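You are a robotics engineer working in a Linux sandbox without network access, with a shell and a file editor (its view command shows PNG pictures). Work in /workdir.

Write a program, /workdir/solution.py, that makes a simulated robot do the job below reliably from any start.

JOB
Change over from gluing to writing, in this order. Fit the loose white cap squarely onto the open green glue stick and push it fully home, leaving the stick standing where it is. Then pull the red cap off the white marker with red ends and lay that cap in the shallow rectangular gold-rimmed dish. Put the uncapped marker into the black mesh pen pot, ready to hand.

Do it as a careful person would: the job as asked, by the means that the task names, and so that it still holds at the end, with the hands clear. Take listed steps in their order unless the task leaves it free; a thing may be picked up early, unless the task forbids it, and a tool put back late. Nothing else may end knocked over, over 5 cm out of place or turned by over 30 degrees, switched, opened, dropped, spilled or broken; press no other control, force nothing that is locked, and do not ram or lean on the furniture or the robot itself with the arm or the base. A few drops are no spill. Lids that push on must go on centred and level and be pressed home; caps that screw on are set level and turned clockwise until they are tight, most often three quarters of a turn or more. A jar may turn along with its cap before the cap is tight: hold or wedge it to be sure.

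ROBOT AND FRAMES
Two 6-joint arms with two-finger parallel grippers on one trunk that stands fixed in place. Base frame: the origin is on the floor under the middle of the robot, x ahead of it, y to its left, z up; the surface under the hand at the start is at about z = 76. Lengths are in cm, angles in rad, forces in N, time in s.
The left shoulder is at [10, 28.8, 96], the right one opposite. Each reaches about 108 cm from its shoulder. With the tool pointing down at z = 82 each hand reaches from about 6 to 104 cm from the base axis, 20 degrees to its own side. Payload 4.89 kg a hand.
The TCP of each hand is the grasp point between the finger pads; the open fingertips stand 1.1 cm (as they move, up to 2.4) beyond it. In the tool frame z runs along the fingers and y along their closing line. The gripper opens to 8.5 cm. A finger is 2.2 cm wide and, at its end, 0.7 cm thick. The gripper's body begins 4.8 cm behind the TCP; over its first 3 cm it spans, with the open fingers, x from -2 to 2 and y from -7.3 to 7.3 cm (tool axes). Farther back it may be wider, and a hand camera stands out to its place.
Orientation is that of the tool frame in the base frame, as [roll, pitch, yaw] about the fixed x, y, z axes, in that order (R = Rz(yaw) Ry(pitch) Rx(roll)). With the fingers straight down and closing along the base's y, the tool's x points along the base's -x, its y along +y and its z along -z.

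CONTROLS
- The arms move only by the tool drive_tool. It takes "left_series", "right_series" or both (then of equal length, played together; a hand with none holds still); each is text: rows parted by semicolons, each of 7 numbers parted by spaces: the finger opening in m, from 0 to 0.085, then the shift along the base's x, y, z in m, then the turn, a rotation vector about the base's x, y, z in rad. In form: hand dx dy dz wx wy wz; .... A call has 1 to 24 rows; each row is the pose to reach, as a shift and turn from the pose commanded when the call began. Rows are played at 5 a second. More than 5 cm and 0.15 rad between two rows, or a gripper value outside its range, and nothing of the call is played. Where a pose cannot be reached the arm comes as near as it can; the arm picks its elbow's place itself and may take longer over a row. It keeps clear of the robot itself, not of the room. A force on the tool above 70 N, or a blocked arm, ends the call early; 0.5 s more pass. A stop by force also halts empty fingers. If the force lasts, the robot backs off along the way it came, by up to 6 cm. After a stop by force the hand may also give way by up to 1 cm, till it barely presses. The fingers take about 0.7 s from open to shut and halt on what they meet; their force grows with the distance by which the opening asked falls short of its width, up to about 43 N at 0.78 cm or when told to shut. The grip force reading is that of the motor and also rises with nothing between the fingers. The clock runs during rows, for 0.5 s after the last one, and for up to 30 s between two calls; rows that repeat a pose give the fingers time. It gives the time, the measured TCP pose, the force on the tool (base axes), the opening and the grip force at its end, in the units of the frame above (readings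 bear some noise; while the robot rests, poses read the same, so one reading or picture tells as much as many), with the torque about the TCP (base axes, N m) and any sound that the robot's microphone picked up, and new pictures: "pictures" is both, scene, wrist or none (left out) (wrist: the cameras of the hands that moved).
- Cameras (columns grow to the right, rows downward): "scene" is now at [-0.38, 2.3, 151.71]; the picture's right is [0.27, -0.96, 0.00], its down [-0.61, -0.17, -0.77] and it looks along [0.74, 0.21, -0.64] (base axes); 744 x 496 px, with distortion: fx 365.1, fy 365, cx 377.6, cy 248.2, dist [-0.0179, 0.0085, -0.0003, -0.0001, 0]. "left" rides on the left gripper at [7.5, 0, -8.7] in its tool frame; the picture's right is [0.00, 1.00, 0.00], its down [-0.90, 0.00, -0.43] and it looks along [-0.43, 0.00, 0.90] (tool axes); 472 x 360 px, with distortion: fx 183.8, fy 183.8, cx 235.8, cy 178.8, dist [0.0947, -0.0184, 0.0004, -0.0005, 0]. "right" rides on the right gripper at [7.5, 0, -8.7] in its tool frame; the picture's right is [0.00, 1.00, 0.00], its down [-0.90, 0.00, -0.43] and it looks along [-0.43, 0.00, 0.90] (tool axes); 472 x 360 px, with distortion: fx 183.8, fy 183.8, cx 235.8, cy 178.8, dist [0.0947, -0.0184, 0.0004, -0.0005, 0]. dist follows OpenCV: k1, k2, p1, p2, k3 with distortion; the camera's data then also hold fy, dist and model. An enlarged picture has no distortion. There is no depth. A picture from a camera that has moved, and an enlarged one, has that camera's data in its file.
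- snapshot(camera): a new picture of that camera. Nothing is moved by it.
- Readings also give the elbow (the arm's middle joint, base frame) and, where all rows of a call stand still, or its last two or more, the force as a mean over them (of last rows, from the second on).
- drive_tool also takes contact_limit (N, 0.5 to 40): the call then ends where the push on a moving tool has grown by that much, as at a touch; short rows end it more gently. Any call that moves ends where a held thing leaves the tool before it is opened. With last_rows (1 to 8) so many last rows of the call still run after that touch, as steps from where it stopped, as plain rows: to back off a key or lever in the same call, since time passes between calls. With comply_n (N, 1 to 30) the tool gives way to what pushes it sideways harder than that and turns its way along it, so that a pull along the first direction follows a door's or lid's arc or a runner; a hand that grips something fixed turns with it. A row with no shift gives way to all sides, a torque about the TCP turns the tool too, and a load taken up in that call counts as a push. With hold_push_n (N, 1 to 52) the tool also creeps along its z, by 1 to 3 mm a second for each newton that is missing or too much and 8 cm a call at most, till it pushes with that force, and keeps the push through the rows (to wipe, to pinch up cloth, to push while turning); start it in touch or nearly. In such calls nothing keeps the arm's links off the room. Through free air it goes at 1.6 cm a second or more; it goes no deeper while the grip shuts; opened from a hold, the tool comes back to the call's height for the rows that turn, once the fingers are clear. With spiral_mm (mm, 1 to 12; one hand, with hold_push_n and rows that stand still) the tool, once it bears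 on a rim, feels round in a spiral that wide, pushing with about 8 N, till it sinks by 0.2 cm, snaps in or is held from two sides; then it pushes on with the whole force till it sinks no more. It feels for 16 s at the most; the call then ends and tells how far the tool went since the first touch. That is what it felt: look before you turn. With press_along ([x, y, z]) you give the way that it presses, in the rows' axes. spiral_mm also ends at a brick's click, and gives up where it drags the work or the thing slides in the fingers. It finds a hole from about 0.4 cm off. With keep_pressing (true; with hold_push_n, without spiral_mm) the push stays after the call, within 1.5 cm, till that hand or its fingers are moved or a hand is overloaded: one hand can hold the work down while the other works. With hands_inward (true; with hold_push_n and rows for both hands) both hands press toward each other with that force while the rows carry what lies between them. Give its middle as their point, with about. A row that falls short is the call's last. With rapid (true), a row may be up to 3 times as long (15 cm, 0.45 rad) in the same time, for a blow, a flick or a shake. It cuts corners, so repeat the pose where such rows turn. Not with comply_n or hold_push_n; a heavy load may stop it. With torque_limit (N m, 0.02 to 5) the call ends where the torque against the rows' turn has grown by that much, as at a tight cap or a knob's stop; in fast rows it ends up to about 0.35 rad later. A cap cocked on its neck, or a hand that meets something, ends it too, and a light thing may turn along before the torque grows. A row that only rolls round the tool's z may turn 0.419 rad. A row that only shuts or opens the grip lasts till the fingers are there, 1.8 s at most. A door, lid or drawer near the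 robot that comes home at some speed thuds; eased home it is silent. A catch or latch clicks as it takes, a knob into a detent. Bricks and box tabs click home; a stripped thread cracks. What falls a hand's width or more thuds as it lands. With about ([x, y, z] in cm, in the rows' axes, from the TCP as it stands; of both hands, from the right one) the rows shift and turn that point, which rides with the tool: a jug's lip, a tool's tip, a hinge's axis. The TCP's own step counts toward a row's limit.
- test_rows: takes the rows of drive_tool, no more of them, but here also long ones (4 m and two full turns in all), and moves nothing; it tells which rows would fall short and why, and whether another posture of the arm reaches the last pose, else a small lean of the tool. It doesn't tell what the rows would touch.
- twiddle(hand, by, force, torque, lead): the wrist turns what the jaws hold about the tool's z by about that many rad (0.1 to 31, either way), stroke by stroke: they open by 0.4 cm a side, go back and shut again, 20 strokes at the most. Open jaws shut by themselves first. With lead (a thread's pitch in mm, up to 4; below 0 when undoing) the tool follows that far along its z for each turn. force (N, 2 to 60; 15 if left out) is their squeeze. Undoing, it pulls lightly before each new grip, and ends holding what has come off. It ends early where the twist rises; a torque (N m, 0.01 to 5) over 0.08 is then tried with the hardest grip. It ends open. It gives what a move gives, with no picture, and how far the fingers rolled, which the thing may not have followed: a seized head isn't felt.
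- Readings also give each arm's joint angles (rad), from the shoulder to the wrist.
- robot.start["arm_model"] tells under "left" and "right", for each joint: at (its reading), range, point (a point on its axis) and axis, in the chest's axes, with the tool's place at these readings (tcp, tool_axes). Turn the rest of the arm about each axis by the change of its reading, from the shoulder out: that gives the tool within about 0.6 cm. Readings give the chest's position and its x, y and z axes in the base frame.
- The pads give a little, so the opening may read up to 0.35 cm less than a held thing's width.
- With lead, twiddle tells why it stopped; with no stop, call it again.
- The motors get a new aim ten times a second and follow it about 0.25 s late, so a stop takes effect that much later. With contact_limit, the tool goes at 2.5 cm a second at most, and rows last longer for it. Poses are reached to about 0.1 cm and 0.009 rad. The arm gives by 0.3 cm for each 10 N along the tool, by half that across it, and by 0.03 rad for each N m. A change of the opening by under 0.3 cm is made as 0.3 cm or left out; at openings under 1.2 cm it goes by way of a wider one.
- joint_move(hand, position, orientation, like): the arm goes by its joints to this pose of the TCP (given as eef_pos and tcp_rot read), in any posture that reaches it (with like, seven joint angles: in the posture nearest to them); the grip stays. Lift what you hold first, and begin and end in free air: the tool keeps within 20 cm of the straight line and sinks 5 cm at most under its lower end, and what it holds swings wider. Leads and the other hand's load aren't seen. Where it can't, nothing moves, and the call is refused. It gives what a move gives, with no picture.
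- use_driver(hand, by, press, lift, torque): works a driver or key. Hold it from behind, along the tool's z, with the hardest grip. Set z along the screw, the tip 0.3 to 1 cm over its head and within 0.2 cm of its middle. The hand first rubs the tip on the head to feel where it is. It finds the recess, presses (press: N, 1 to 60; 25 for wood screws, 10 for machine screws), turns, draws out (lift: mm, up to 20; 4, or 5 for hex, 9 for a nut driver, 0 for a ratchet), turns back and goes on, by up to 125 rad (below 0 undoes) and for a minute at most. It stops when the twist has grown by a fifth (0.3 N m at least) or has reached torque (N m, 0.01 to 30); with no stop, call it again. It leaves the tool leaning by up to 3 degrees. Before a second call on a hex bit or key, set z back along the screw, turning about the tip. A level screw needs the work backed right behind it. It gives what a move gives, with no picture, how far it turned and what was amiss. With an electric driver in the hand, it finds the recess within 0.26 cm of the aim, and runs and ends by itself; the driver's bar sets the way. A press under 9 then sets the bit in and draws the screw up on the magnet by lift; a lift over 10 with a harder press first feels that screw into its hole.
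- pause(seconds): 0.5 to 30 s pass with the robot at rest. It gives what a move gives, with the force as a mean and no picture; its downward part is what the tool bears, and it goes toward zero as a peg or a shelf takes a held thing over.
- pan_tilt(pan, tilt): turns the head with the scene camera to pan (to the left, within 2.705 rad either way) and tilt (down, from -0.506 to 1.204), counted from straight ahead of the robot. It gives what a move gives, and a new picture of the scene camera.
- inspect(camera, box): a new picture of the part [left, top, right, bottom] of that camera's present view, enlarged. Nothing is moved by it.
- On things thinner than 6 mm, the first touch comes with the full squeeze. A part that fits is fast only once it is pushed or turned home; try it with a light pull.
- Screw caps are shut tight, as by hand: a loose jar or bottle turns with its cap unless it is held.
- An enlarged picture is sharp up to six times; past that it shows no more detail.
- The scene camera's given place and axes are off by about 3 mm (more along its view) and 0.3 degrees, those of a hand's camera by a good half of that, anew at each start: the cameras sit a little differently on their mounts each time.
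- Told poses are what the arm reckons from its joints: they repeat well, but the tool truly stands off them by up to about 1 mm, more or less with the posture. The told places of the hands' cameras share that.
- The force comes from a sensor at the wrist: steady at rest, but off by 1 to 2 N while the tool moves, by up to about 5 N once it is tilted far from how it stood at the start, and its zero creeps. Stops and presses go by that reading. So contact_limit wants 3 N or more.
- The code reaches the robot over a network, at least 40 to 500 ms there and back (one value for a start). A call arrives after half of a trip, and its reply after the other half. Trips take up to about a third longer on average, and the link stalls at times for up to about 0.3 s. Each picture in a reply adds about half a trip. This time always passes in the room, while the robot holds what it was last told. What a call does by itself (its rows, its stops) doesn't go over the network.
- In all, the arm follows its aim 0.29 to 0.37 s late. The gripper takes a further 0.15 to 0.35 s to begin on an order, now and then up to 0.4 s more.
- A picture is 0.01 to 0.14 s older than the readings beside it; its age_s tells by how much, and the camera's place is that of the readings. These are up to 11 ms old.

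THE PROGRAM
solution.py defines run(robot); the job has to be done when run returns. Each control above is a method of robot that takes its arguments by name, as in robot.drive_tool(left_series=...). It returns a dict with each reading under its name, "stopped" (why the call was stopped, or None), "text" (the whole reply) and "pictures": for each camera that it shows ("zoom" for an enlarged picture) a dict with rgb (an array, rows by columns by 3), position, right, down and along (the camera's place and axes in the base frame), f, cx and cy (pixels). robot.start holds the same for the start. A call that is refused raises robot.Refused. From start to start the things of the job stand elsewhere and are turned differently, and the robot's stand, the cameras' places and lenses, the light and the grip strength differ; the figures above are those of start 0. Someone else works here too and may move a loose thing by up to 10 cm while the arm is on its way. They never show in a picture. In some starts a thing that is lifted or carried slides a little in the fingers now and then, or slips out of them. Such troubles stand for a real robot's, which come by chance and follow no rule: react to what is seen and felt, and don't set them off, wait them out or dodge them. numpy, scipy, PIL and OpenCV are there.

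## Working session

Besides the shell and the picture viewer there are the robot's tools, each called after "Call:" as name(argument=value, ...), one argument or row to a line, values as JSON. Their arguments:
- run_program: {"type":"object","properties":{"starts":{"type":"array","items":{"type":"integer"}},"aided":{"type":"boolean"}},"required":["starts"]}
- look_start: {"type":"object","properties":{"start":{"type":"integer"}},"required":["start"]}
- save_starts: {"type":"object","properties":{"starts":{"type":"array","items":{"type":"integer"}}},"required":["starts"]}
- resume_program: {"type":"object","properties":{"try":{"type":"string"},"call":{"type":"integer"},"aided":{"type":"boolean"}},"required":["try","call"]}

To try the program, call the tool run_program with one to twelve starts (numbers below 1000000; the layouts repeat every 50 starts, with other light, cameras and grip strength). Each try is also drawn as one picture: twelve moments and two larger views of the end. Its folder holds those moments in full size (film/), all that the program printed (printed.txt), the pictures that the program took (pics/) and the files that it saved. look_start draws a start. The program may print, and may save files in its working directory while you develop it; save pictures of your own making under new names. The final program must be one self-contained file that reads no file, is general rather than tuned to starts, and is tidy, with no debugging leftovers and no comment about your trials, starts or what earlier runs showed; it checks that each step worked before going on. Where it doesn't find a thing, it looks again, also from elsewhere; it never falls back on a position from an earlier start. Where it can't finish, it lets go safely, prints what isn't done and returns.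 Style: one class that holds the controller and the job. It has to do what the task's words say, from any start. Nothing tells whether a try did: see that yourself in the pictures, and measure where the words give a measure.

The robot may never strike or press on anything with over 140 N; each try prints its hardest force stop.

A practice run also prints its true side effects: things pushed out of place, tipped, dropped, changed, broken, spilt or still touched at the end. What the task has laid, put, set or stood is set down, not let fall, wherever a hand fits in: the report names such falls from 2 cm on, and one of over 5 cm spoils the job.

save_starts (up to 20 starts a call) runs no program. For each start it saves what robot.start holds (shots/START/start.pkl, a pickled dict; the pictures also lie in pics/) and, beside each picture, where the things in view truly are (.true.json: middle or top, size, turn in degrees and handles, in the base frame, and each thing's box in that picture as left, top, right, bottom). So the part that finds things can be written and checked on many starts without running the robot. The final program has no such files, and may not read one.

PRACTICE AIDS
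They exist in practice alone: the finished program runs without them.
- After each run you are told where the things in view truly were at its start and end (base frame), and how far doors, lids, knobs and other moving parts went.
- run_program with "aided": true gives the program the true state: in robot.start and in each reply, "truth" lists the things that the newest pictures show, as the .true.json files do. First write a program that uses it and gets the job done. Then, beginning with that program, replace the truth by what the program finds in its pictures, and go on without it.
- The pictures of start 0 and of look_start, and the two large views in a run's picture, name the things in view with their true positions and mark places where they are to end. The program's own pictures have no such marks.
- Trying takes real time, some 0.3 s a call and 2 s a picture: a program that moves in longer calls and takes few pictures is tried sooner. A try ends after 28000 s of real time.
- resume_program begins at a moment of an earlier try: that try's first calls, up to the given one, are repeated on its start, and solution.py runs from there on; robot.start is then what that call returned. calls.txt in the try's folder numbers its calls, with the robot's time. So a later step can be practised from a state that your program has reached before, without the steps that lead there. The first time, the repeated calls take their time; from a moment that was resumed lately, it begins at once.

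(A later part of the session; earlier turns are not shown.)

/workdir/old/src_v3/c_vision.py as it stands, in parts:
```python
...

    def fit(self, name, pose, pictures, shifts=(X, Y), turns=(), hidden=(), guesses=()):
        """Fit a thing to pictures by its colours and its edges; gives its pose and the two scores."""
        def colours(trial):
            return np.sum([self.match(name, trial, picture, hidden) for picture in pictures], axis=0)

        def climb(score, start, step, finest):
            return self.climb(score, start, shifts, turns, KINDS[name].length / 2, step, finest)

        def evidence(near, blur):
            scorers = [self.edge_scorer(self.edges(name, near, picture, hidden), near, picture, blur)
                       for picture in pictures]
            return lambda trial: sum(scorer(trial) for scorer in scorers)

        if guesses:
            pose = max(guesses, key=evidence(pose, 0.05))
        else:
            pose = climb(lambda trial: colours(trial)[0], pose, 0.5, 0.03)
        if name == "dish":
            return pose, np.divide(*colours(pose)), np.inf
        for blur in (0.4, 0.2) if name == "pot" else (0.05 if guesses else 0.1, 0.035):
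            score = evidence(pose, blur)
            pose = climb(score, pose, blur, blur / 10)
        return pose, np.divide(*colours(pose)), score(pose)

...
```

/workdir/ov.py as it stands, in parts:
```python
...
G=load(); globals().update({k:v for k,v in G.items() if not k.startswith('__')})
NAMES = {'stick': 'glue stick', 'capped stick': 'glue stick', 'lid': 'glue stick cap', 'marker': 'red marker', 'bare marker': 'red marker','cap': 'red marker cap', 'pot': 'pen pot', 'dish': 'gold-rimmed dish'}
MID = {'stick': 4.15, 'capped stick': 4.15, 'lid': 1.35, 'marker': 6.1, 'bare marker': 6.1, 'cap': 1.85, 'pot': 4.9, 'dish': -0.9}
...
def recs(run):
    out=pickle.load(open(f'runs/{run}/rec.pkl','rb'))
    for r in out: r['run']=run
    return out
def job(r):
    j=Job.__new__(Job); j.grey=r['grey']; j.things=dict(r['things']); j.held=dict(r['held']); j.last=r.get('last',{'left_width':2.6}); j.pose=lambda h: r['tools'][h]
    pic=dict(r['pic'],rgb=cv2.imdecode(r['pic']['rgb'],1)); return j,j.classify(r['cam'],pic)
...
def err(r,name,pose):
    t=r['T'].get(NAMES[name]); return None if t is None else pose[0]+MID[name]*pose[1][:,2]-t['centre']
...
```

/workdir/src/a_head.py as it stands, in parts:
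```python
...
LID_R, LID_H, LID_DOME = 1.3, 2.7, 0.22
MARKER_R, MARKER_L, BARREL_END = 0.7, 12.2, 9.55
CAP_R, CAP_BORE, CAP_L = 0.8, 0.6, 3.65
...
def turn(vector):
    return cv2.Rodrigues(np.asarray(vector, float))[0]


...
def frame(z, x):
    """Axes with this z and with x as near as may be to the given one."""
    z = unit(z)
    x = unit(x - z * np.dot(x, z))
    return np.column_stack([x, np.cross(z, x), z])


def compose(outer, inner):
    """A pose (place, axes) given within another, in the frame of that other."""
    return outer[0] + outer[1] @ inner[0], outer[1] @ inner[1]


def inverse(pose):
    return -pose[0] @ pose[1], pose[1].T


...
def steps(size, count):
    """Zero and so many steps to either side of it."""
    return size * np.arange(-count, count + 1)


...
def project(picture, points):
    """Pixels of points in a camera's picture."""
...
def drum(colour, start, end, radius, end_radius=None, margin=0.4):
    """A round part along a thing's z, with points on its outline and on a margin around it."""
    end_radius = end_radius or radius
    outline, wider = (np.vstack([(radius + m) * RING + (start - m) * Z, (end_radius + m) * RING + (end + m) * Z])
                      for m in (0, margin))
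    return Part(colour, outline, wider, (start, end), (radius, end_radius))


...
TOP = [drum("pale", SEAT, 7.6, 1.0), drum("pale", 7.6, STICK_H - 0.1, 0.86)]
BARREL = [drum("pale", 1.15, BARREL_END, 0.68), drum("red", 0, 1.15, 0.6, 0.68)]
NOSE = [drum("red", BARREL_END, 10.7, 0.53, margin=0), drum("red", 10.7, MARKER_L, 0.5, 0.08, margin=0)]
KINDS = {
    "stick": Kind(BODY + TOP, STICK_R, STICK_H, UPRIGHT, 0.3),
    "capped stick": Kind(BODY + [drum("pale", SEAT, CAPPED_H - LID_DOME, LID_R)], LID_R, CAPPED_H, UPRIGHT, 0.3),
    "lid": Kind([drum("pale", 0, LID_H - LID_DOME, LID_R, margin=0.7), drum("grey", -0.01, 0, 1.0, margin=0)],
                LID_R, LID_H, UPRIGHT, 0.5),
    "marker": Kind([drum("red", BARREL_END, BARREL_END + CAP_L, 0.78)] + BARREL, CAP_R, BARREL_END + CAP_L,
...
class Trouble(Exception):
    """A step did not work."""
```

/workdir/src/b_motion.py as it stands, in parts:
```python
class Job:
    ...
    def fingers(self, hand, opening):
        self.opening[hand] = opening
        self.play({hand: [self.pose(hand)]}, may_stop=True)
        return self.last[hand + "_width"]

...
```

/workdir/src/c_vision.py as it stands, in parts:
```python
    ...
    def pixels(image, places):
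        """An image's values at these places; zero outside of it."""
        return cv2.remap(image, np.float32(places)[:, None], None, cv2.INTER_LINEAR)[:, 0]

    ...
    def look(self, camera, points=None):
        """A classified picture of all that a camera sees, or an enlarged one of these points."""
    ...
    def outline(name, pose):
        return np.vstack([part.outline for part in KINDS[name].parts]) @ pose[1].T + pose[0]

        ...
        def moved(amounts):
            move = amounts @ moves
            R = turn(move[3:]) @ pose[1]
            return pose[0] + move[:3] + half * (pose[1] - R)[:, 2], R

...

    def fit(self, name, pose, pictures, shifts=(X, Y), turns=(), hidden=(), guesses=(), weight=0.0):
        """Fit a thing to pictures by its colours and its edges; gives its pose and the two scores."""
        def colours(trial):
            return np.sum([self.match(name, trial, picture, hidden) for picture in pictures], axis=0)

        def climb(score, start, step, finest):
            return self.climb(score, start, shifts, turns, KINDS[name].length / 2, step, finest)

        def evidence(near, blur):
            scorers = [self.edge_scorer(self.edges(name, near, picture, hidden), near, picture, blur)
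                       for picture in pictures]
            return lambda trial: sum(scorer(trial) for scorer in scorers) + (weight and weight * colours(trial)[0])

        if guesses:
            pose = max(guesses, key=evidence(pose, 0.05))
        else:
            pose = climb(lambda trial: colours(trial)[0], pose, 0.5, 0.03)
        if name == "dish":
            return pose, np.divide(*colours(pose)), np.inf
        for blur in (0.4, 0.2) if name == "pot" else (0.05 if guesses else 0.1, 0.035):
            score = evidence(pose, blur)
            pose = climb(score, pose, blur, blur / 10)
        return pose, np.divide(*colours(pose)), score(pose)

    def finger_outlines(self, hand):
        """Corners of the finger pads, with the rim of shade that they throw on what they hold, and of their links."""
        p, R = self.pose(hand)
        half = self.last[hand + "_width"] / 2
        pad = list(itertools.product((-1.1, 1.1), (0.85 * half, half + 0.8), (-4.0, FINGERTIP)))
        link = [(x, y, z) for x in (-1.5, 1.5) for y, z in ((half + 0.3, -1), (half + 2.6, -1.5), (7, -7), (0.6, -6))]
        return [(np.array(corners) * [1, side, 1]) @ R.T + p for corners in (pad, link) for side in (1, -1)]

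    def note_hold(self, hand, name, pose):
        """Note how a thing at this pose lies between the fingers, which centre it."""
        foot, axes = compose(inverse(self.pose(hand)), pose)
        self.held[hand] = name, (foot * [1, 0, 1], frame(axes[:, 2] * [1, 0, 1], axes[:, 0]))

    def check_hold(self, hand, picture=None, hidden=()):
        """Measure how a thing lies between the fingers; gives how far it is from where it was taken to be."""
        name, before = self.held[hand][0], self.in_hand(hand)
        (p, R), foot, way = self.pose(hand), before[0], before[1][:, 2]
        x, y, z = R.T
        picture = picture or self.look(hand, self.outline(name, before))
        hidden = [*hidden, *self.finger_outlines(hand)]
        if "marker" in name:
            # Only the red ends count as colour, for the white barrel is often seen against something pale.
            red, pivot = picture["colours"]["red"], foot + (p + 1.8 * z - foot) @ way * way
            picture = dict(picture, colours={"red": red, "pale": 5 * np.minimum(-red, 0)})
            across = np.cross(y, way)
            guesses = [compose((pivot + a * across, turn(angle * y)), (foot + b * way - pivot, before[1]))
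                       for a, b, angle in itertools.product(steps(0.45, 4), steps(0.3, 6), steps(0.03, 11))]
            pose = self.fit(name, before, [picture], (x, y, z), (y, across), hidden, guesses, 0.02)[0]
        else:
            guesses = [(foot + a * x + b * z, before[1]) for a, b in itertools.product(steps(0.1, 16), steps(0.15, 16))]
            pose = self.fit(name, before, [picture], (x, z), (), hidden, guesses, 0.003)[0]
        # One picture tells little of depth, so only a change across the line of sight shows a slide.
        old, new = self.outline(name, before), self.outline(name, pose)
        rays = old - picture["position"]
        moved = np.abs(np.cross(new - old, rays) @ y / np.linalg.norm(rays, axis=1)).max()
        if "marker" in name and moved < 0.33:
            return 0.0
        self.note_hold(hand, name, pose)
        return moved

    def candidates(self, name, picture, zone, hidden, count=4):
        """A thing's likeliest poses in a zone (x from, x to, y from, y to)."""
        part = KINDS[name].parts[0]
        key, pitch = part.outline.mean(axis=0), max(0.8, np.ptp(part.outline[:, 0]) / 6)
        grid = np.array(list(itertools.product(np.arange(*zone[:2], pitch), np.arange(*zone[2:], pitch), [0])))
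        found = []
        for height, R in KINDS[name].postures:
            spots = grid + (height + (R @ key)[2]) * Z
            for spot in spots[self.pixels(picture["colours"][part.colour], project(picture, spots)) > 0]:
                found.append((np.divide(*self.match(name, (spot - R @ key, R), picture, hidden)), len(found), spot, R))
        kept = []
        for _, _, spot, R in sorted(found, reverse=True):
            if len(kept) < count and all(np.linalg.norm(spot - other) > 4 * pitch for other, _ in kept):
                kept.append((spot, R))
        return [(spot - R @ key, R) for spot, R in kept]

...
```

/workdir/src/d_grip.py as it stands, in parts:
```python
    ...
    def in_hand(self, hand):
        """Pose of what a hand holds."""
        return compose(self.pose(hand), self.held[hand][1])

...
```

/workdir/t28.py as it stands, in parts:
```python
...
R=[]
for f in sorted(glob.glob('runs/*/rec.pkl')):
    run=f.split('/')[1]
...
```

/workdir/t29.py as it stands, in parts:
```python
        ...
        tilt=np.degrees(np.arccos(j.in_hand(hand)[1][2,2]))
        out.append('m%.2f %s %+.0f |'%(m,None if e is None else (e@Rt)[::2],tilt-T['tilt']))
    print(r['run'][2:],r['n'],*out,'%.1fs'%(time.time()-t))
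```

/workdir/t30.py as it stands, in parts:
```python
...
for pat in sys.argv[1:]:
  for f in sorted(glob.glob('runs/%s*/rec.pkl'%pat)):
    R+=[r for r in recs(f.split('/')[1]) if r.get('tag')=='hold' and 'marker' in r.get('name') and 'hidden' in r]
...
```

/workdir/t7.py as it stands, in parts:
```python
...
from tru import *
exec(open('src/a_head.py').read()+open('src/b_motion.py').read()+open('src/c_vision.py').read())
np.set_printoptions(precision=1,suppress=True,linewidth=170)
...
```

View /workdir/v/m.png

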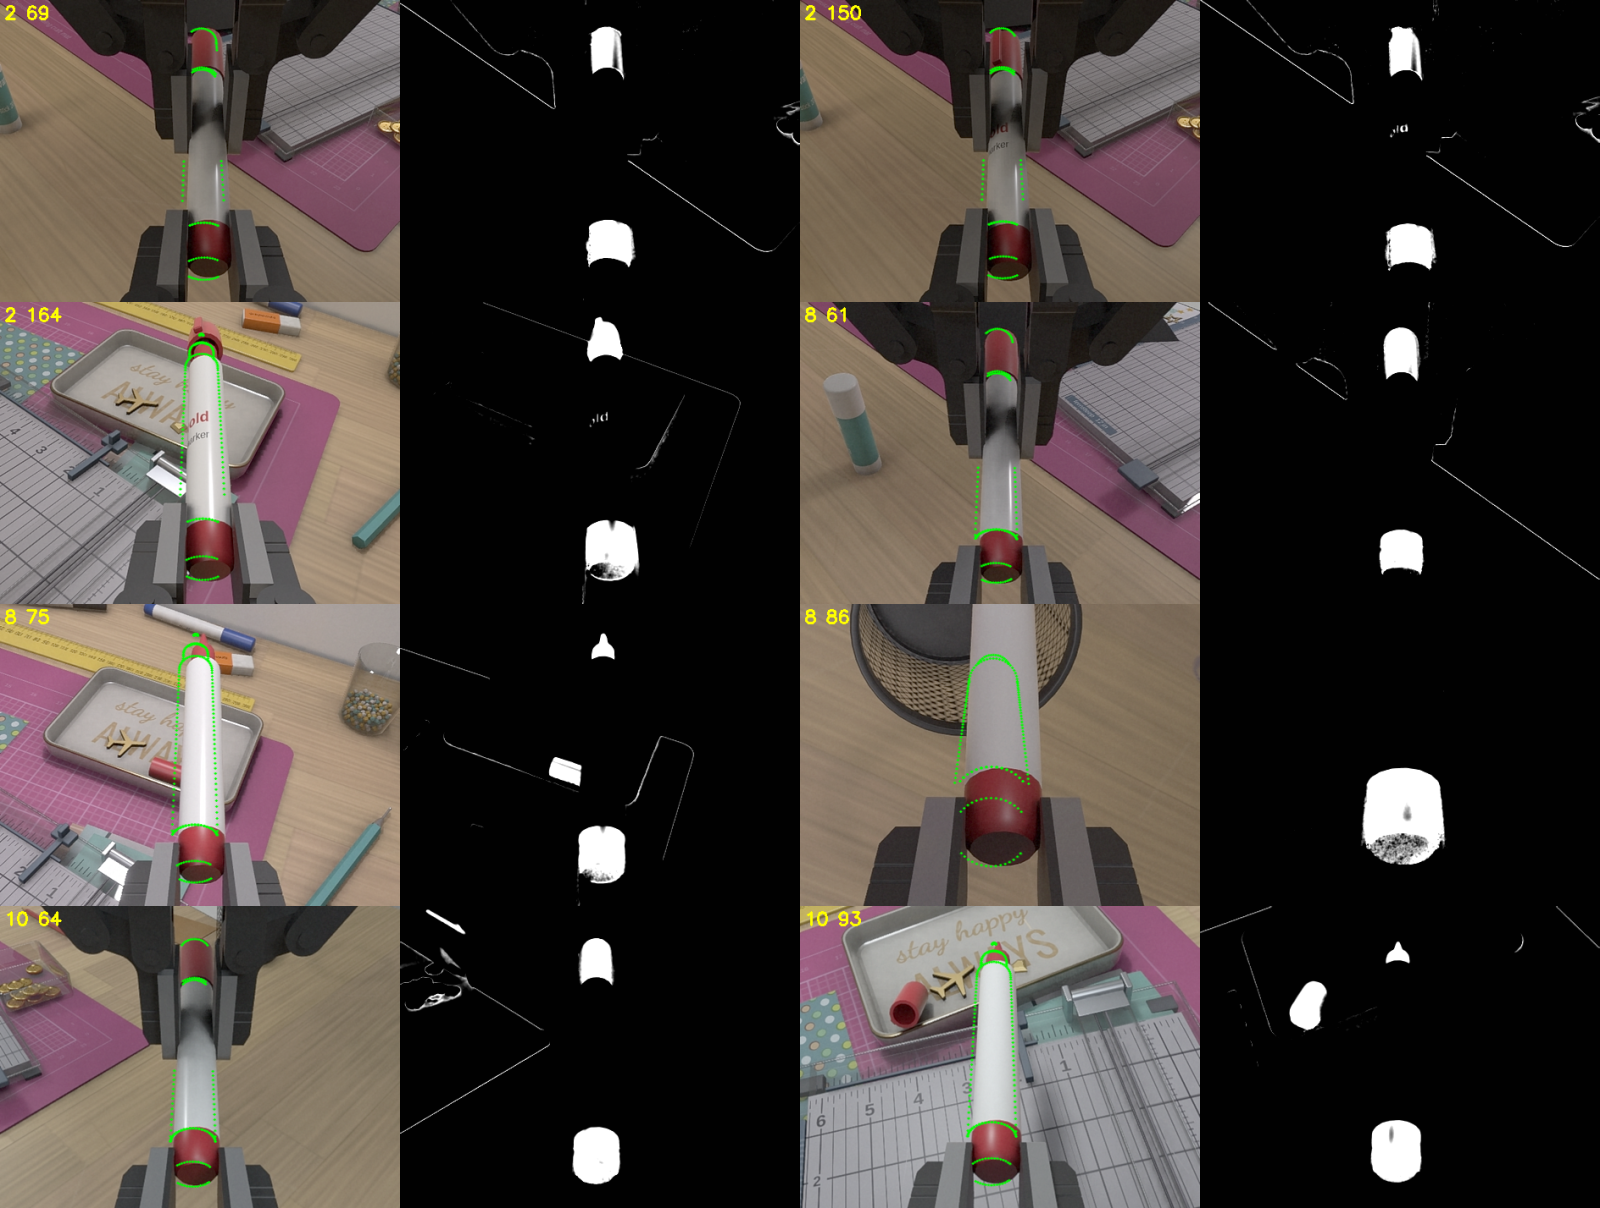

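```bash
cd /workdir && python3 - <<'P'
s=open('src/c_vision.py').read()
a=s.index('    def check_hold(');b=s.index('    def candidates(')
new='''    def check_marker(self, hand):
        """Follow a slide of the marker in the fingers by the borders of its red ends; gives how far these moved."""
        (p, R), name, (foot, axes) = self.pose(hand), self.held[hand][0], self.in_hand(hand)
        y, way, offsets = R[:, 1], axes[:, 2], steps(0.05, 70)
        up, pivot = np.cross(y, way), foot + (p + 1.8 * R[:, 2] - foot) @ way * way
        picture = self.look(hand, np.vstack([self.outline(name, (foot + side * up, axes)) for side in (-2, 2)]))
        effects, slides, likely = [np.zeros(3)], [0.0], np.array([0.4, 0.6, 0.15])
        for height, reddening in ((TAIL_L, -way), (BARREL_END, way)):
            border = foot + height * way + MARKER_R * frame(way, picture["position"] - foot)[:, 0]
            across = frame(border - picture["position"], reddening)[:, 0]
            lines = [project(picture, border + side * y + np.outer(offsets, across)) for side in steps(0.15, 2)]
            red = np.mean([self.pixels(picture["colours"]["red"], line) for line in lines], axis=0)
            rise = np.correlate(red, np.sign(steps(1, 8)) / 16, "same")
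            best = np.argmax(rise - 0.1 * np.abs(offsets))
            self.seen = getattr(self, 'seen', [])[-1:] + [(offsets[best], rise[best])]
            if rise[best] > 0.6:
                effects.append(likely * ([up, way, np.cross(y, border - pivot)] @ across))
                slides.append(offsets[best])
        if np.abs(slides).max() < 0.33:
            return 0.0
        raised, drawn, angle = likely * np.linalg.lstsq(effects, slides, rcond=0.05)[0]
        self.note_hold(hand, name, compose((pivot + raised * up + drawn * way, turn(angle * y)), (foot - pivot, axes)))
        return np.abs(slides).max()

    def check_lid(self, hand, picture):
        """Measure how the lid lies between the fingers."""
        foot, axes = self.in_hand(hand)
        x, _, z = self.pose(hand)[1].T
        hidden = [self.outline("stick", self.things["stick"]), *self.finger_outlines(hand)]
        guesses = [(foot + a * x + b * z, axes) for a, b in itertools.product(steps(0.05, 14), steps(0.1, 12))]
        pose, quality, _ = self.fit("lid", (foot, axes), [picture], (x, z), (), hidden, guesses)
        if quality < KINDS["lid"].least_match or np.linalg.norm(pose[0] - foot) > 0.55:
            raise Trouble("the lid has slid in the fingers")
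        self.note_hold(hand, "lid", pose)

'''
s=s[:a]+new+s[b:]
s=s.replace(', guesses=(), weight=0.0):',', guesses=()):').replace(' + (weight and weight * colours(trial)[0])','')
open('src/c_vision.py','w').write(s)
s=open('src/a_head.py').read()
s=s.replace('MARKER_R, MARKER_L, BARREL_END = 0.7, 12.2, 9.55','MARKER_R, MARKER_L, TAIL_L, BARREL_END = 0.7, 12.2, 1.15, 9.55').replace('drum("pale", 1.15, BARREL_END, 0.68), drum("red", 0, 1.15, 0.6, 0.68)','drum("pale", TAIL_L, BARREL_END, 0.68), drum("red", 0, TAIL_L, 0.6, 0.68)')
open('src/a_head.py','w').write(s)
P
cat > t33.py <<'E'
from ov import *
import glob,os,time
R=[]
for pat in sys.argv[1:]:
  for f in sorted(glob.glob('runs/%s*/rec.pkl'%pat)):
    try: R+=[r for r in recs(f.split('/')[1]) if r.get('tag')=='hold' and 'marker' in r.get('name') and 'before' in r]
    except Exception as e: pass
for r in R:
    hand=r['hand']; name=r['name']
    j,pic=job(r); p,Rt=j.pose(hand); b=r['before']; j.look=lambda *a: pic
    j.held[hand]=name,compose(inverse((p,Rt)),b)
    m=j.check_marker(hand); T=r['T'].get('red marker')
    f=lambda q: T and '%s %+.0f'%((err(r,name,q)@Rt)[::2],np.degrees(np.arccos(q[1][2,2]))-T['tilt'])
    print(r['run'][1:].replace('_start','/'),r['n'],hand[0],' '.join('%+.2f(%.1f)'%s for s in j.seen),f(b),'->'+f(j.in_hand(hand)) if m else '')
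E
python3 t33.py 037 038
```

```text
37/0 56 r -0.10(1.0) +0.00(1.0) [-0.02 -0.  ] +1 
37/0 59 r -0.10(1.0) +0.00(1.0) [0.11 0.05] -0 
37/0 64 l -0.05(1.0) +0.10(1.0) [-0.01  0.13] -0 
37/0 66 l -0.05(1.0) +0.05(1.0) [0.   0.14] -0 
37/0 80 l -0.05(0.9) +0.05(1.0) [0.09 0.08] +0 
37/0 95 l +0.10(1.0) -0.10(1.0) [0.02 0.11] -0 
37/1 66 r -0.05(1.0) -0.05(1.0) [-0.04 -0.01] -0 
37/1 101 r +0.00(1.0) -0.10(1.0) [-0.03  0.05] +1 
37/1 103 r -0.05(1.0) -0.10(1.0) [-0.16 -0.02] +0 
37/1 108 l +0.00(1.0) +0.00(1.0) [-0.02 -0.06] +0 
37/1 110 l +0.00(1.0) +0.00(1.0) [-0.01 -0.07] +0 
37/1 125 l +0.00(0.9) -0.05(1.0) [-0.03 -0.05] +0 
37/1 146 l -0.05(1.0) -0.30(0.9) [ 0.22 -0.16] +2 
37/3 55 l -0.10(1.0) -0.05(1.0) [-0.09 -0.  ] +1 
37/3 57 l -0.10(0.9) -0.05(1.0) [-0.08 -0.05] +1 
37/3 62 r -0.15(1.0) +0.15(1.0) [-0.   -0.14] +1 
37/3 64 r -0.15(1.0) +0.15(1.0) [ 0.   -0.14] +1 
37/3 79 r -0.15(1.0) +0.10(1.0) [ 0.02 -0.12] +1 
37/3 93 r +0.05(1.0) -0.80(0.8) [0.46 0.13] +6 ->[-0.13  0.27] -0
37/3 96 r +0.00(1.0) +0.00(0.8) [ 0.02 -0.05] -1 
38/10 56 r -0.10(1.0) -0.05(1.0) [0.12 0.05] +1 
38/10 59 r -0.10(1.0) -0.10(1.0) [ 0.07 -0.03] +1 
38/10 64 l +0.00(1.0) +0.05(1.0) [0.05 0.03] +1 
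38/10 66 l +0.00(1.0) +0.05(1.0) [0.06 0.04] +1 
38/10 80 l +0.00(0.9) -0.05(1.0) [0.1  0.08] -0 
38/10 86 l -0.05(0.9) +0.00(0.8) [0.04 0.02] +0 
38/10 93 l +0.00(0.9) +0.00(0.8) [0.05 0.1 ] +0 
38/10 104 l +0.05(1.0) -0.05(0.8) [0.09 0.04] -1 
38/2 62 l -0.05(1.0) -0.05(1.0) [-0.05  0.01] +1 
38/2 64 l -0.05(1.0) -0.10(1.0) [-0.12  0.05] +1 
38/2 69 r -0.05(1.0) +0.00(0.9) [-0.06 -0.09] +1 
38/2 111 r -0.10(1.0) +0.00(1.0) [-0.13  0.  ] +1 
38/2 142 l -0.15(1.0) +0.00(0.9) [ 0.04 -0.08] -0 
38/2 145 l -0.05(1.0) -0.15(1.0) [ 0.   -0.09] +0 
38/2 150 r +0.10(1.0) -0.10(0.9) [ 0.1  -0.02] +0 
38/2 152 r +0.10(1.0) -0.10(0.9) [ 0.1  -0.02] +0 
38/2 164 r +0.10(0.9) -0.10(0.9) [ 0.01 -0.03] +0 
38/2 170 r +0.10(0.8) -0.10(0.9) [ 0.04 -0.08] +0 
38/2 178 r +0.10(1.0) -0.15(0.8) [0.1  0.01] +0 
38/2 181 r +0.05(1.0) -0.05(0.6) [-2.14  0.48] +5 
38/2 188 r +0.05(1.0) +0.05(0.6) [-2.27  0.61] +6 
38/2 195 r -0.05(0.9) +0.10(0.5) [-2.19  0.4 ] +6 
38/2 198 r +0.00(1.0) +0.10(0.6) [-2.23  0.48] +5 
38/2 205 r +0.00(1.0) +0.20(0.6) [-2.35  0.56] +8 
38/2 208 r +0.00(0.9) +0.15(0.4) [-2.34  0.54] +6 
38/2 215 r +0.05(1.0) +0.40(0.4) [-2.65  0.59] +12 
38/4 55 r -0.10(1.0) -0.05(1.0) [ 0.07 -0.03] +0 
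38/4 58 r +0.00(1.0) -0.25(1.0) [ 0.28 -0.03] -0 
38/4 63 l +0.20(1.0) -0.15(0.9) [0.1  0.22] -0 
38/4 65 l +0.20(1.0) -0.15(0.9) [0.1  0.23] +0 
38/4 77 l +0.20(0.9) -0.15(1.0) [0.1  0.24] +0 
38/4 84 l +0.05(0.9) +0.30(0.9) [ 0.12 -0.79] +8 
38/4 93 l +0.10(1.0) -0.10(1.0) [0.17 0.26] -1 
38/5 55 l -0.10(1.0) +0.00(1.0) [-0.09 -0.06] -0 
38/5 57 l -0.10(1.0) -0.05(1.0) [-0.05 -0.02] +0 
38/5 62 r +0.00(1.0) +0.00(1.0) [-0.04 -0.08] +0 
38/5 64 r +0.00(1.0) +0.00(1.0) [-0.02 -0.01] +0 
38/5 78 r +0.05(1.0) -0.05(1.0) [ 0.02 -0.02] +0 
38/5 85 r +0.00(1.0) -0.30(0.9) [ 0.22 -0.13] -2 
38/5 93 r +0.00(1.0) -0.70(0.7) [ 0.44 -0.22] +5 ->[-0.06 -0.09] -0
38/5 96 r +0.05(1.0) -0.05(0.8) [-0.04 -0.1 ] -1 
38/6 54 r -0.10(1.0) -0.10(1.0) [-0.06  0.04] +1 
38/6 57 r -0.10(1.0) +0.45(1.0) [-0.04 -0.4 ] -5 ->[ 0.32 -0.34] -3
38/6 62 l -0.05(1.0) +0.05(0.9) [-0.06  0.05] +0 
38/6 64 l -0.05(1.0) +0.05(0.9) [-0.04  0.13] +0 
38/6 75 l +0.00(1.0) +0.00(0.9) [0.05 0.08] +0 
38/6 82 l +0.00(0.9) +0.00(0.8) [0.02 0.06] +0 
38/6 89 l +0.00(1.0) +0.00(0.7) [-0.01  0.06] -0 
38/6 98 l +0.05(1.0) +0.25(0.8) [-0.24  0.23] +2 
38/6 111 l +0.10(1.0) -0.05(0.7) [-0.02  0.2 ] +0 
38/6 121 l +0.05(1.0) -0.05(0.8) [0.04 0.19] -0 
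38/6 134 l +0.00(0.9) +0.00(0.7) [-0.01  0.18] +0 
38/6 147 l +0.05(1.0) +0.00(0.7) [-0.04  0.22] +0 
38/6 160 l +0.05(1.0) +0.00(0.7) [-0.02  0.24] -1 
38/6 173 l +0.05(1.0) +0.00(0.7) [-0.07  0.15] -0 
38/7 87 r -0.05(0.9) -0.10(1.0) [ 0.06 -0.04] +0 
38/7 90 r +0.10(1.0) -0.25(1.0) [0.08 0.  ] +1 
38/7 95 l +0.10(0.9) -0.05(0.9) [0.02 0.14] +1 
38/7 97 l +0.10(0.9) -0.05(0.9) [0.02 0.14] +1 
38/7 108 l +0.10(0.9) -0.10(1.0) [0.14 0.12] +0 
38/7 115 l +0.05(0.9) -0.10(0.8) [0.08 0.07] +0 
38/7 122 l +0.05(0.9) +0.30(0.9) [-0.32  0.26] +2 
38/7 129 l +0.05(0.9) -0.05(0.8) [-0.02  0.12] +0 
38/7 134 l +0.10(0.9) -0.10(0.8) [0.01 0.16] +0 
38/7 141 l +0.05(0.9) +0.40(0.8) [ 0.09 -0.88] +7 ->[ 0.34 -0.95] +4
38/7 148 l +0.05(0.9) -0.05(0.7) [0.04 0.05] +1 
38/7 153 l +0.10(0.9) -0.05(0.7) [-0.05  0.35] -1 
38/7 160 l +0.00(0.9) -0.35(0.7) [0.06 0.28] -3 ->[-0.19  0.36] -0
38/7 170 l -0.05(0.9) -0.60(0.6) [0.32 0.2 ] -5 ->[-0.11  0.33] +0
38/7 183 l +0.05(0.8) -0.40(0.6) [0.25 0.04] -2 
38/8 54 l -0.05(1.0) -0.15(1.0) [0.01 0.05] +1 
38/8 56 l -0.05(1.0) -0.20(1.0) [0.07 0.06] +1 
38/8 61 r +0.05(1.0) +0.00(0.9) [-0.01  0.1 ] +1 
38/8 63 r +0.05(1.0) +0.00(0.9) [-0.03  0.05] +1 
38/8 75 r +0.10(1.0) -0.10(0.6) [-0.03  0.07] +0 
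38/8 83 r +0.15(1.0) +1.80(0.5) [-2.69  2.57] +7 
38/8 86 r +0.05(0.9) +1.45(0.5) [-2.48 -0.05] +19 
38/8 96 r -1.60(0.6) -0.05(1.0) [-4.98  0.49] +36 
38/8 106 r +0.10(1.0) +1.35(0.5) [-2.72 -0.49] +19 
38/8 116 r -1.10(0.7) -0.05(1.0) [-3.33 -2.51] +34 ->[-3.7  -2.72] +42
38/8 126 r -1.15(0.8) -0.05(1.0) [-3.36 -2.51] +36 ->[-3.74 -2.74] +44
```

```bash
cd /workdir && python3 - <<'P'
s=open('src/c_vision.py').read()
s=s.replace('''            red = np.mean([self.pixels(picture["colours"]["red"], line) for line in lines], axis=0)
            rise = np.correlate(red, np.sign(steps(1, 8)) / 16, "same")''','''            red = np.mean([self.pixels(picture["colours"]["red"], line) > 0 for line in lines], axis=0)
            rise = np.correlate(red, np.sign(steps(1, 8)) / 8, "same")''').replace('if rise[best] > 0.6:','if rise[best] > 0.4:')
open('src/c_vision.py','w').write(s)
P
python3 t33.py 037 038 | awk '{print}' | grep -E '\(0\.[0-6]\)|->' ; cat > t27.py <<'E'
from ov import *
import glob,os,time
R=[]
for f in sorted(glob.glob('runs/*/rec.pkl')):
    run=f.split('/')[1]
    try: rs=recs(run)
    except Exception as e: continue
    R+=[r for r in rs if r.get('tag')=='hold' and r.get('name')=='lid' and 'before' in r and 'last' in r]
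print(len(R))
ims=[]
for r in R:
    hand=r['hand']; before=r['before']; out=[]
    for off in [(0,0),(0.3,-0.3),(0.0,1.6),(0,-1.6),(1.0,0)]:
        j,pic=job(r); p,Rt=j.pose(hand); x,y,z=Rt.T
        b=(before[0]+off[0]*x+off[1]*z,before[1]); j.held[hand]='lid',compose(inverse((p,Rt)),b); F=[]
        j.fit=lambda *a: F.append(Job.fit(j,*a)) or F[-1]
        try: j.check_lid(hand,pic); ok='ok'
        except Trouble: ok='--'
        e=err(r,'lid',F[0][0]); out.append('%s %s q%.2f s%.0f|'%(ok,None if e is None else (e@Rt)[::2],*F[0][1:]) if off==(0,0) else '%s %.1f q%.2f s%.0f|'%(ok,0 if e is None else np.linalg.norm(e),*F[0][1:]))
    print(r['run'].replace('_start','/'),r['n'],*out)
E
python3 t27.py
```

```text
37/3 93 r +0.05(1.0) -0.75(0.8) [0.46 0.13] +6 ->[-0.1   0.26] +0
38/2 181 r +0.05(1.0) -0.05(0.6) [-2.14  0.48] +5 
38/2 188 r +0.05(1.0) +0.05(0.6) [-2.27  0.61] +6 
38/2 195 r +0.00(0.9) +0.10(0.5) [-2.19  0.4 ] +6 
38/2 198 r +0.00(1.0) +0.10(0.6) [-2.23  0.48] +5 
38/2 205 r +0.00(1.0) +0.20(0.6) [-2.35  0.56] +8 
38/2 208 r +0.00(0.9) +0.15(0.4) [-2.34  0.54] +6 
38/2 215 r +0.05(1.0) +0.35(0.4) [-2.65  0.59] +12 
38/5 93 r +0.00(1.0) -0.70(0.7) [ 0.44 -0.22] +5 ->[-0.06 -0.09] -0
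38/6 57 r -0.10(1.0) +0.45(1.0) [-0.04 -0.4 ] -5 ->[ 0.32 -0.34] -3
38/7 141 l +0.05(0.9) +0.35(0.9) [ 0.09 -0.88] +7 ->[ 0.31 -0.94] +4
38/7 160 l +0.00(0.9) -0.35(0.7) [0.06 0.28] -3 ->[-0.19  0.36] -0
38/7 170 l -0.05(0.9) -0.60(0.7) [0.32 0.2 ] -5 ->[-0.11  0.33] +0
38/7 183 l +0.05(0.8) -0.35(0.6) [0.25 0.04] -2 ->[0.01 0.01] +1
38/8 75 r +0.10(1.0) -0.05(0.6) [-0.03  0.07] +0 
38/8 83 r +0.15(1.0) +0.00(0.0) [-2.69  2.57] +7 
38/8 86 r +0.05(0.9) -3.50(0.8) [-2.48 -0.05] +19 ->[-4.61 -0.66] -2
38/8 96 r -1.50(0.6) -0.05(1.0) [-4.98  0.49] +36 ->[-5.49  0.18] +39
38/8 106 r +0.10(1.0) -3.50(1.0) [-2.72 -0.49] +19 ->[-4.7  -1.38] -5
38/8 116 r -1.10(0.8) -0.05(1.0) [-3.33 -2.51] +34 ->[-3.7  -2.72] +42
38/8 126 r -1.10(0.8) -0.05(1.0) [-3.36 -2.51] +36 ->[-3.73 -2.72] +44
31
025/3 19 ok [-0.05  0.02] q0.96 s10| ok 0.1 q0.96 s10| -- 0.0 q0.96 s10| -- 0.0 q0.96 s10| -- 0.0 q0.96 s10|
025/3 21 ok [-0.04  0.  ] q0.96 s14| ok 0.0 q0.96 s14| -- 0.1 q0.96 s14| -- 0.1 q0.96 s14| -- 0.1 q0.96 s14|
025/3 26 ok [-0.07  0.08] q0.97 s12| ok 0.1 q0.97 s12| -- 0.1 q0.97 s12| -- 0.1 q0.97 s12| -- 0.1 q0.97 s12|
025/3 31 ok [-0.07  0.04] q0.97 s13| ok 0.1 q0.97 s13| -- 0.1 q0.97 s13| -- 0.1 q0.97 s13| -- 0.1 q0.97 s13|
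036/0 19 ok [-0.13  0.11] q0.90 s9| ok 0.2 q0.90 s9| -- 0.2 q0.90 s9| -- 0.7 q0.77 s3| -- 0.2 q0.90 s9|
036/0 21 ok [-0.09  0.1 ] q0.88 s7| ok 0.1 q0.88 s7| -- 0.1 q0.88 s7| -- 0.1 q0.88 s7| -- 0.1 q0.88 s7|
036/1 19 ok [-0.13  0.17] q0.94 s10| ok 0.2 q0.94 s10| -- 0.2 q0.95 s10| -- 0.6 q0.79 s1| -- 0.2 q0.94 s10|
036/1 21 ok [-0.11  0.21] q0.94 s12| ok 0.2 q0.94 s12| -- 0.3 q0.94 s12| -- 0.2 q0.94 s12| -- 0.2 q0.94 s12|
036/2 28 ok [ 0. -0.] q0.94 s10| ok 0.0 q0.94 s10| -- 0.9 q0.87 s8| -- 2.0 q-0.13 s3| -- 0.0 q0.95 s10|
036/3 19 ok [-0.16  0.04] q0.97 s11| ok 0.2 q0.97 s11| -- 0.2 q0.97 s11| -- 0.2 q0.97 s11| -- 0.2 q0.97 s11|
036/3 21 ok [-0.03  0.07] q0.96 s14| ok 0.1 q0.96 s14| -- 0.1 q0.96 s14| -- 0.1 q0.96 s14| -- 0.1 q0.96 s14|
037/0 19 ok [-0.04 -0.01] q0.92 s11| ok 0.1 q0.92 s11| -- 0.1 q0.92 s11| -- 0.7 q0.80 s3| -- 0.1 q0.92 s11|
037/0 21 ok [-0.18  0.03] q0.89 s8| ok 0.2 q0.89 s8| -- 0.2 q0.89 s8| -- 0.2 q0.89 s8| -- 0.2 q0.89 s8|
037/1 19 -- [0.25 2.17] q-0.06 s3| -- 2.2 q-0.06 s3| -- 2.2 q-0.06 s4| -- 1.1 q0.81 s6| -- 2.2 q-0.06 s3|
037/1 21 -- [0.22 2.27] q-0.10 s2| -- 2.3 q-0.10 s2| -- 2.4 q-0.12 s2| -- 1.0 q0.78 s6| -- 2.3 q-0.10 s2|
037/3 19 ok [-0.11  0.07] q0.96 s10| ok 0.1 q0.96 s10| -- 0.1 q0.96 s10| -- 0.1 q0.96 s10| -- 0.1 q0.96 s10|
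037/3 21 ok [-0.06  0.09] q0.97 s13| ok 0.1 q0.97 s13| -- 0.1 q0.97 s13| -- 0.1 q0.97 s13| -- 0.1 q0.97 s13|
038/10 19 ok [-0.03  0.05] q0.89 s9| ok 0.1 q0.89 s9| -- 0.1 q0.89 s9| -- 0.1 q0.89 s9| -- 0.1 q0.89 s9|
038/10 21 ok [-0.02  0.11] q0.91 s10| ok 0.1 q0.91 s10| -- 0.1 q0.91 s10| -- 1.1 q0.67 s2| -- 0.1 q0.91 s10|
038/2 28 ok [ 0.06 -0.04] q0.94 s12| ok 0.1 q0.94 s12| -- 1.1 q0.84 s8| -- 0.1 q0.95 s12| -- 0.7 q0.88 s6|
038/4 20 ok [0.04 0.13] q0.92 s14| -- 0.1 q0.92 s14| -- 0.1 q0.91 s14| -- 1.4 q0.66 s6| -- 0.1 q0.92 s14|
038/5 19 ok [-0.09  0.03] q0.95 s12| ok 0.1 q0.95 s12| -- 0.1 q0.95 s12| -- 1.3 q0.68 s4| -- 0.1 q0.95 s12|
038/5 21 ok [-0.04  0.05] q0.96 s12| ok 0.1 q0.96 s12| -- 0.0 q0.96 s12| -- 1.3 q0.69 s4| -- 0.1 q0.96 s12|
038/6 19 ok [-0.26  0.08] q0.95 s12| -- 0.3 q0.95 s12| -- 0.3 q0.95 s12| -- 1.3 q0.63 s3| -- 0.3 q0.95 s12|
038/7 20 ok [0.12 0.13] q0.88 s15| ok 0.2 q0.88 s15| -- 0.2 q0.88 s15| -- 0.7 q0.73 s7| -- 0.2 q0.88 s15|
038/8 20 ok [-0.1   0.12] q0.92 s13| -- 0.2 q0.92 s13| -- 0.2 q0.92 s13| -- 1.6 q0.57 s4| -- 1.1 q0.74 s3|
038/9 20 ok [0.13 0.08] q0.69 s12| ok 0.2 q0.69 s12| -- 0.2 q0.69 s12| -- 0.2 q0.69 s12| -- 0.8 q0.76 s8|
038/9 22 -- [ 0.45 -0.53] q0.45 s10| -- 0.7 q0.45 s10| -- 0.2 q0.44 s12| -- 2.5 q0.75 s5| -- 2.5 q0.75 s5|
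038/9 24 -- [ 0.75 -1.13] q0.26 s8| ok 3.3 q0.59 s5| -- 1.4 q0.26 s8| -- 4.5 q0.78 s5| -- 4.1 q-0.17 s5|
038/9 26 -- [ 1.85 -3.17] q0.40 s4| -- 3.7 q0.40 s4| -- 4.1 q-0.14 s5| -- 5.1 q0.77 s4| -- 4.3 q-0.15 s5|
038/9 28 -- [ 3.23 -5.77] q0.71 s5| -- 4.4 q0.39 s4| -- 4.2 q-0.11 s5| -- 6.6 q0.71 s5| -- 6.6 q0.71 s5|
```

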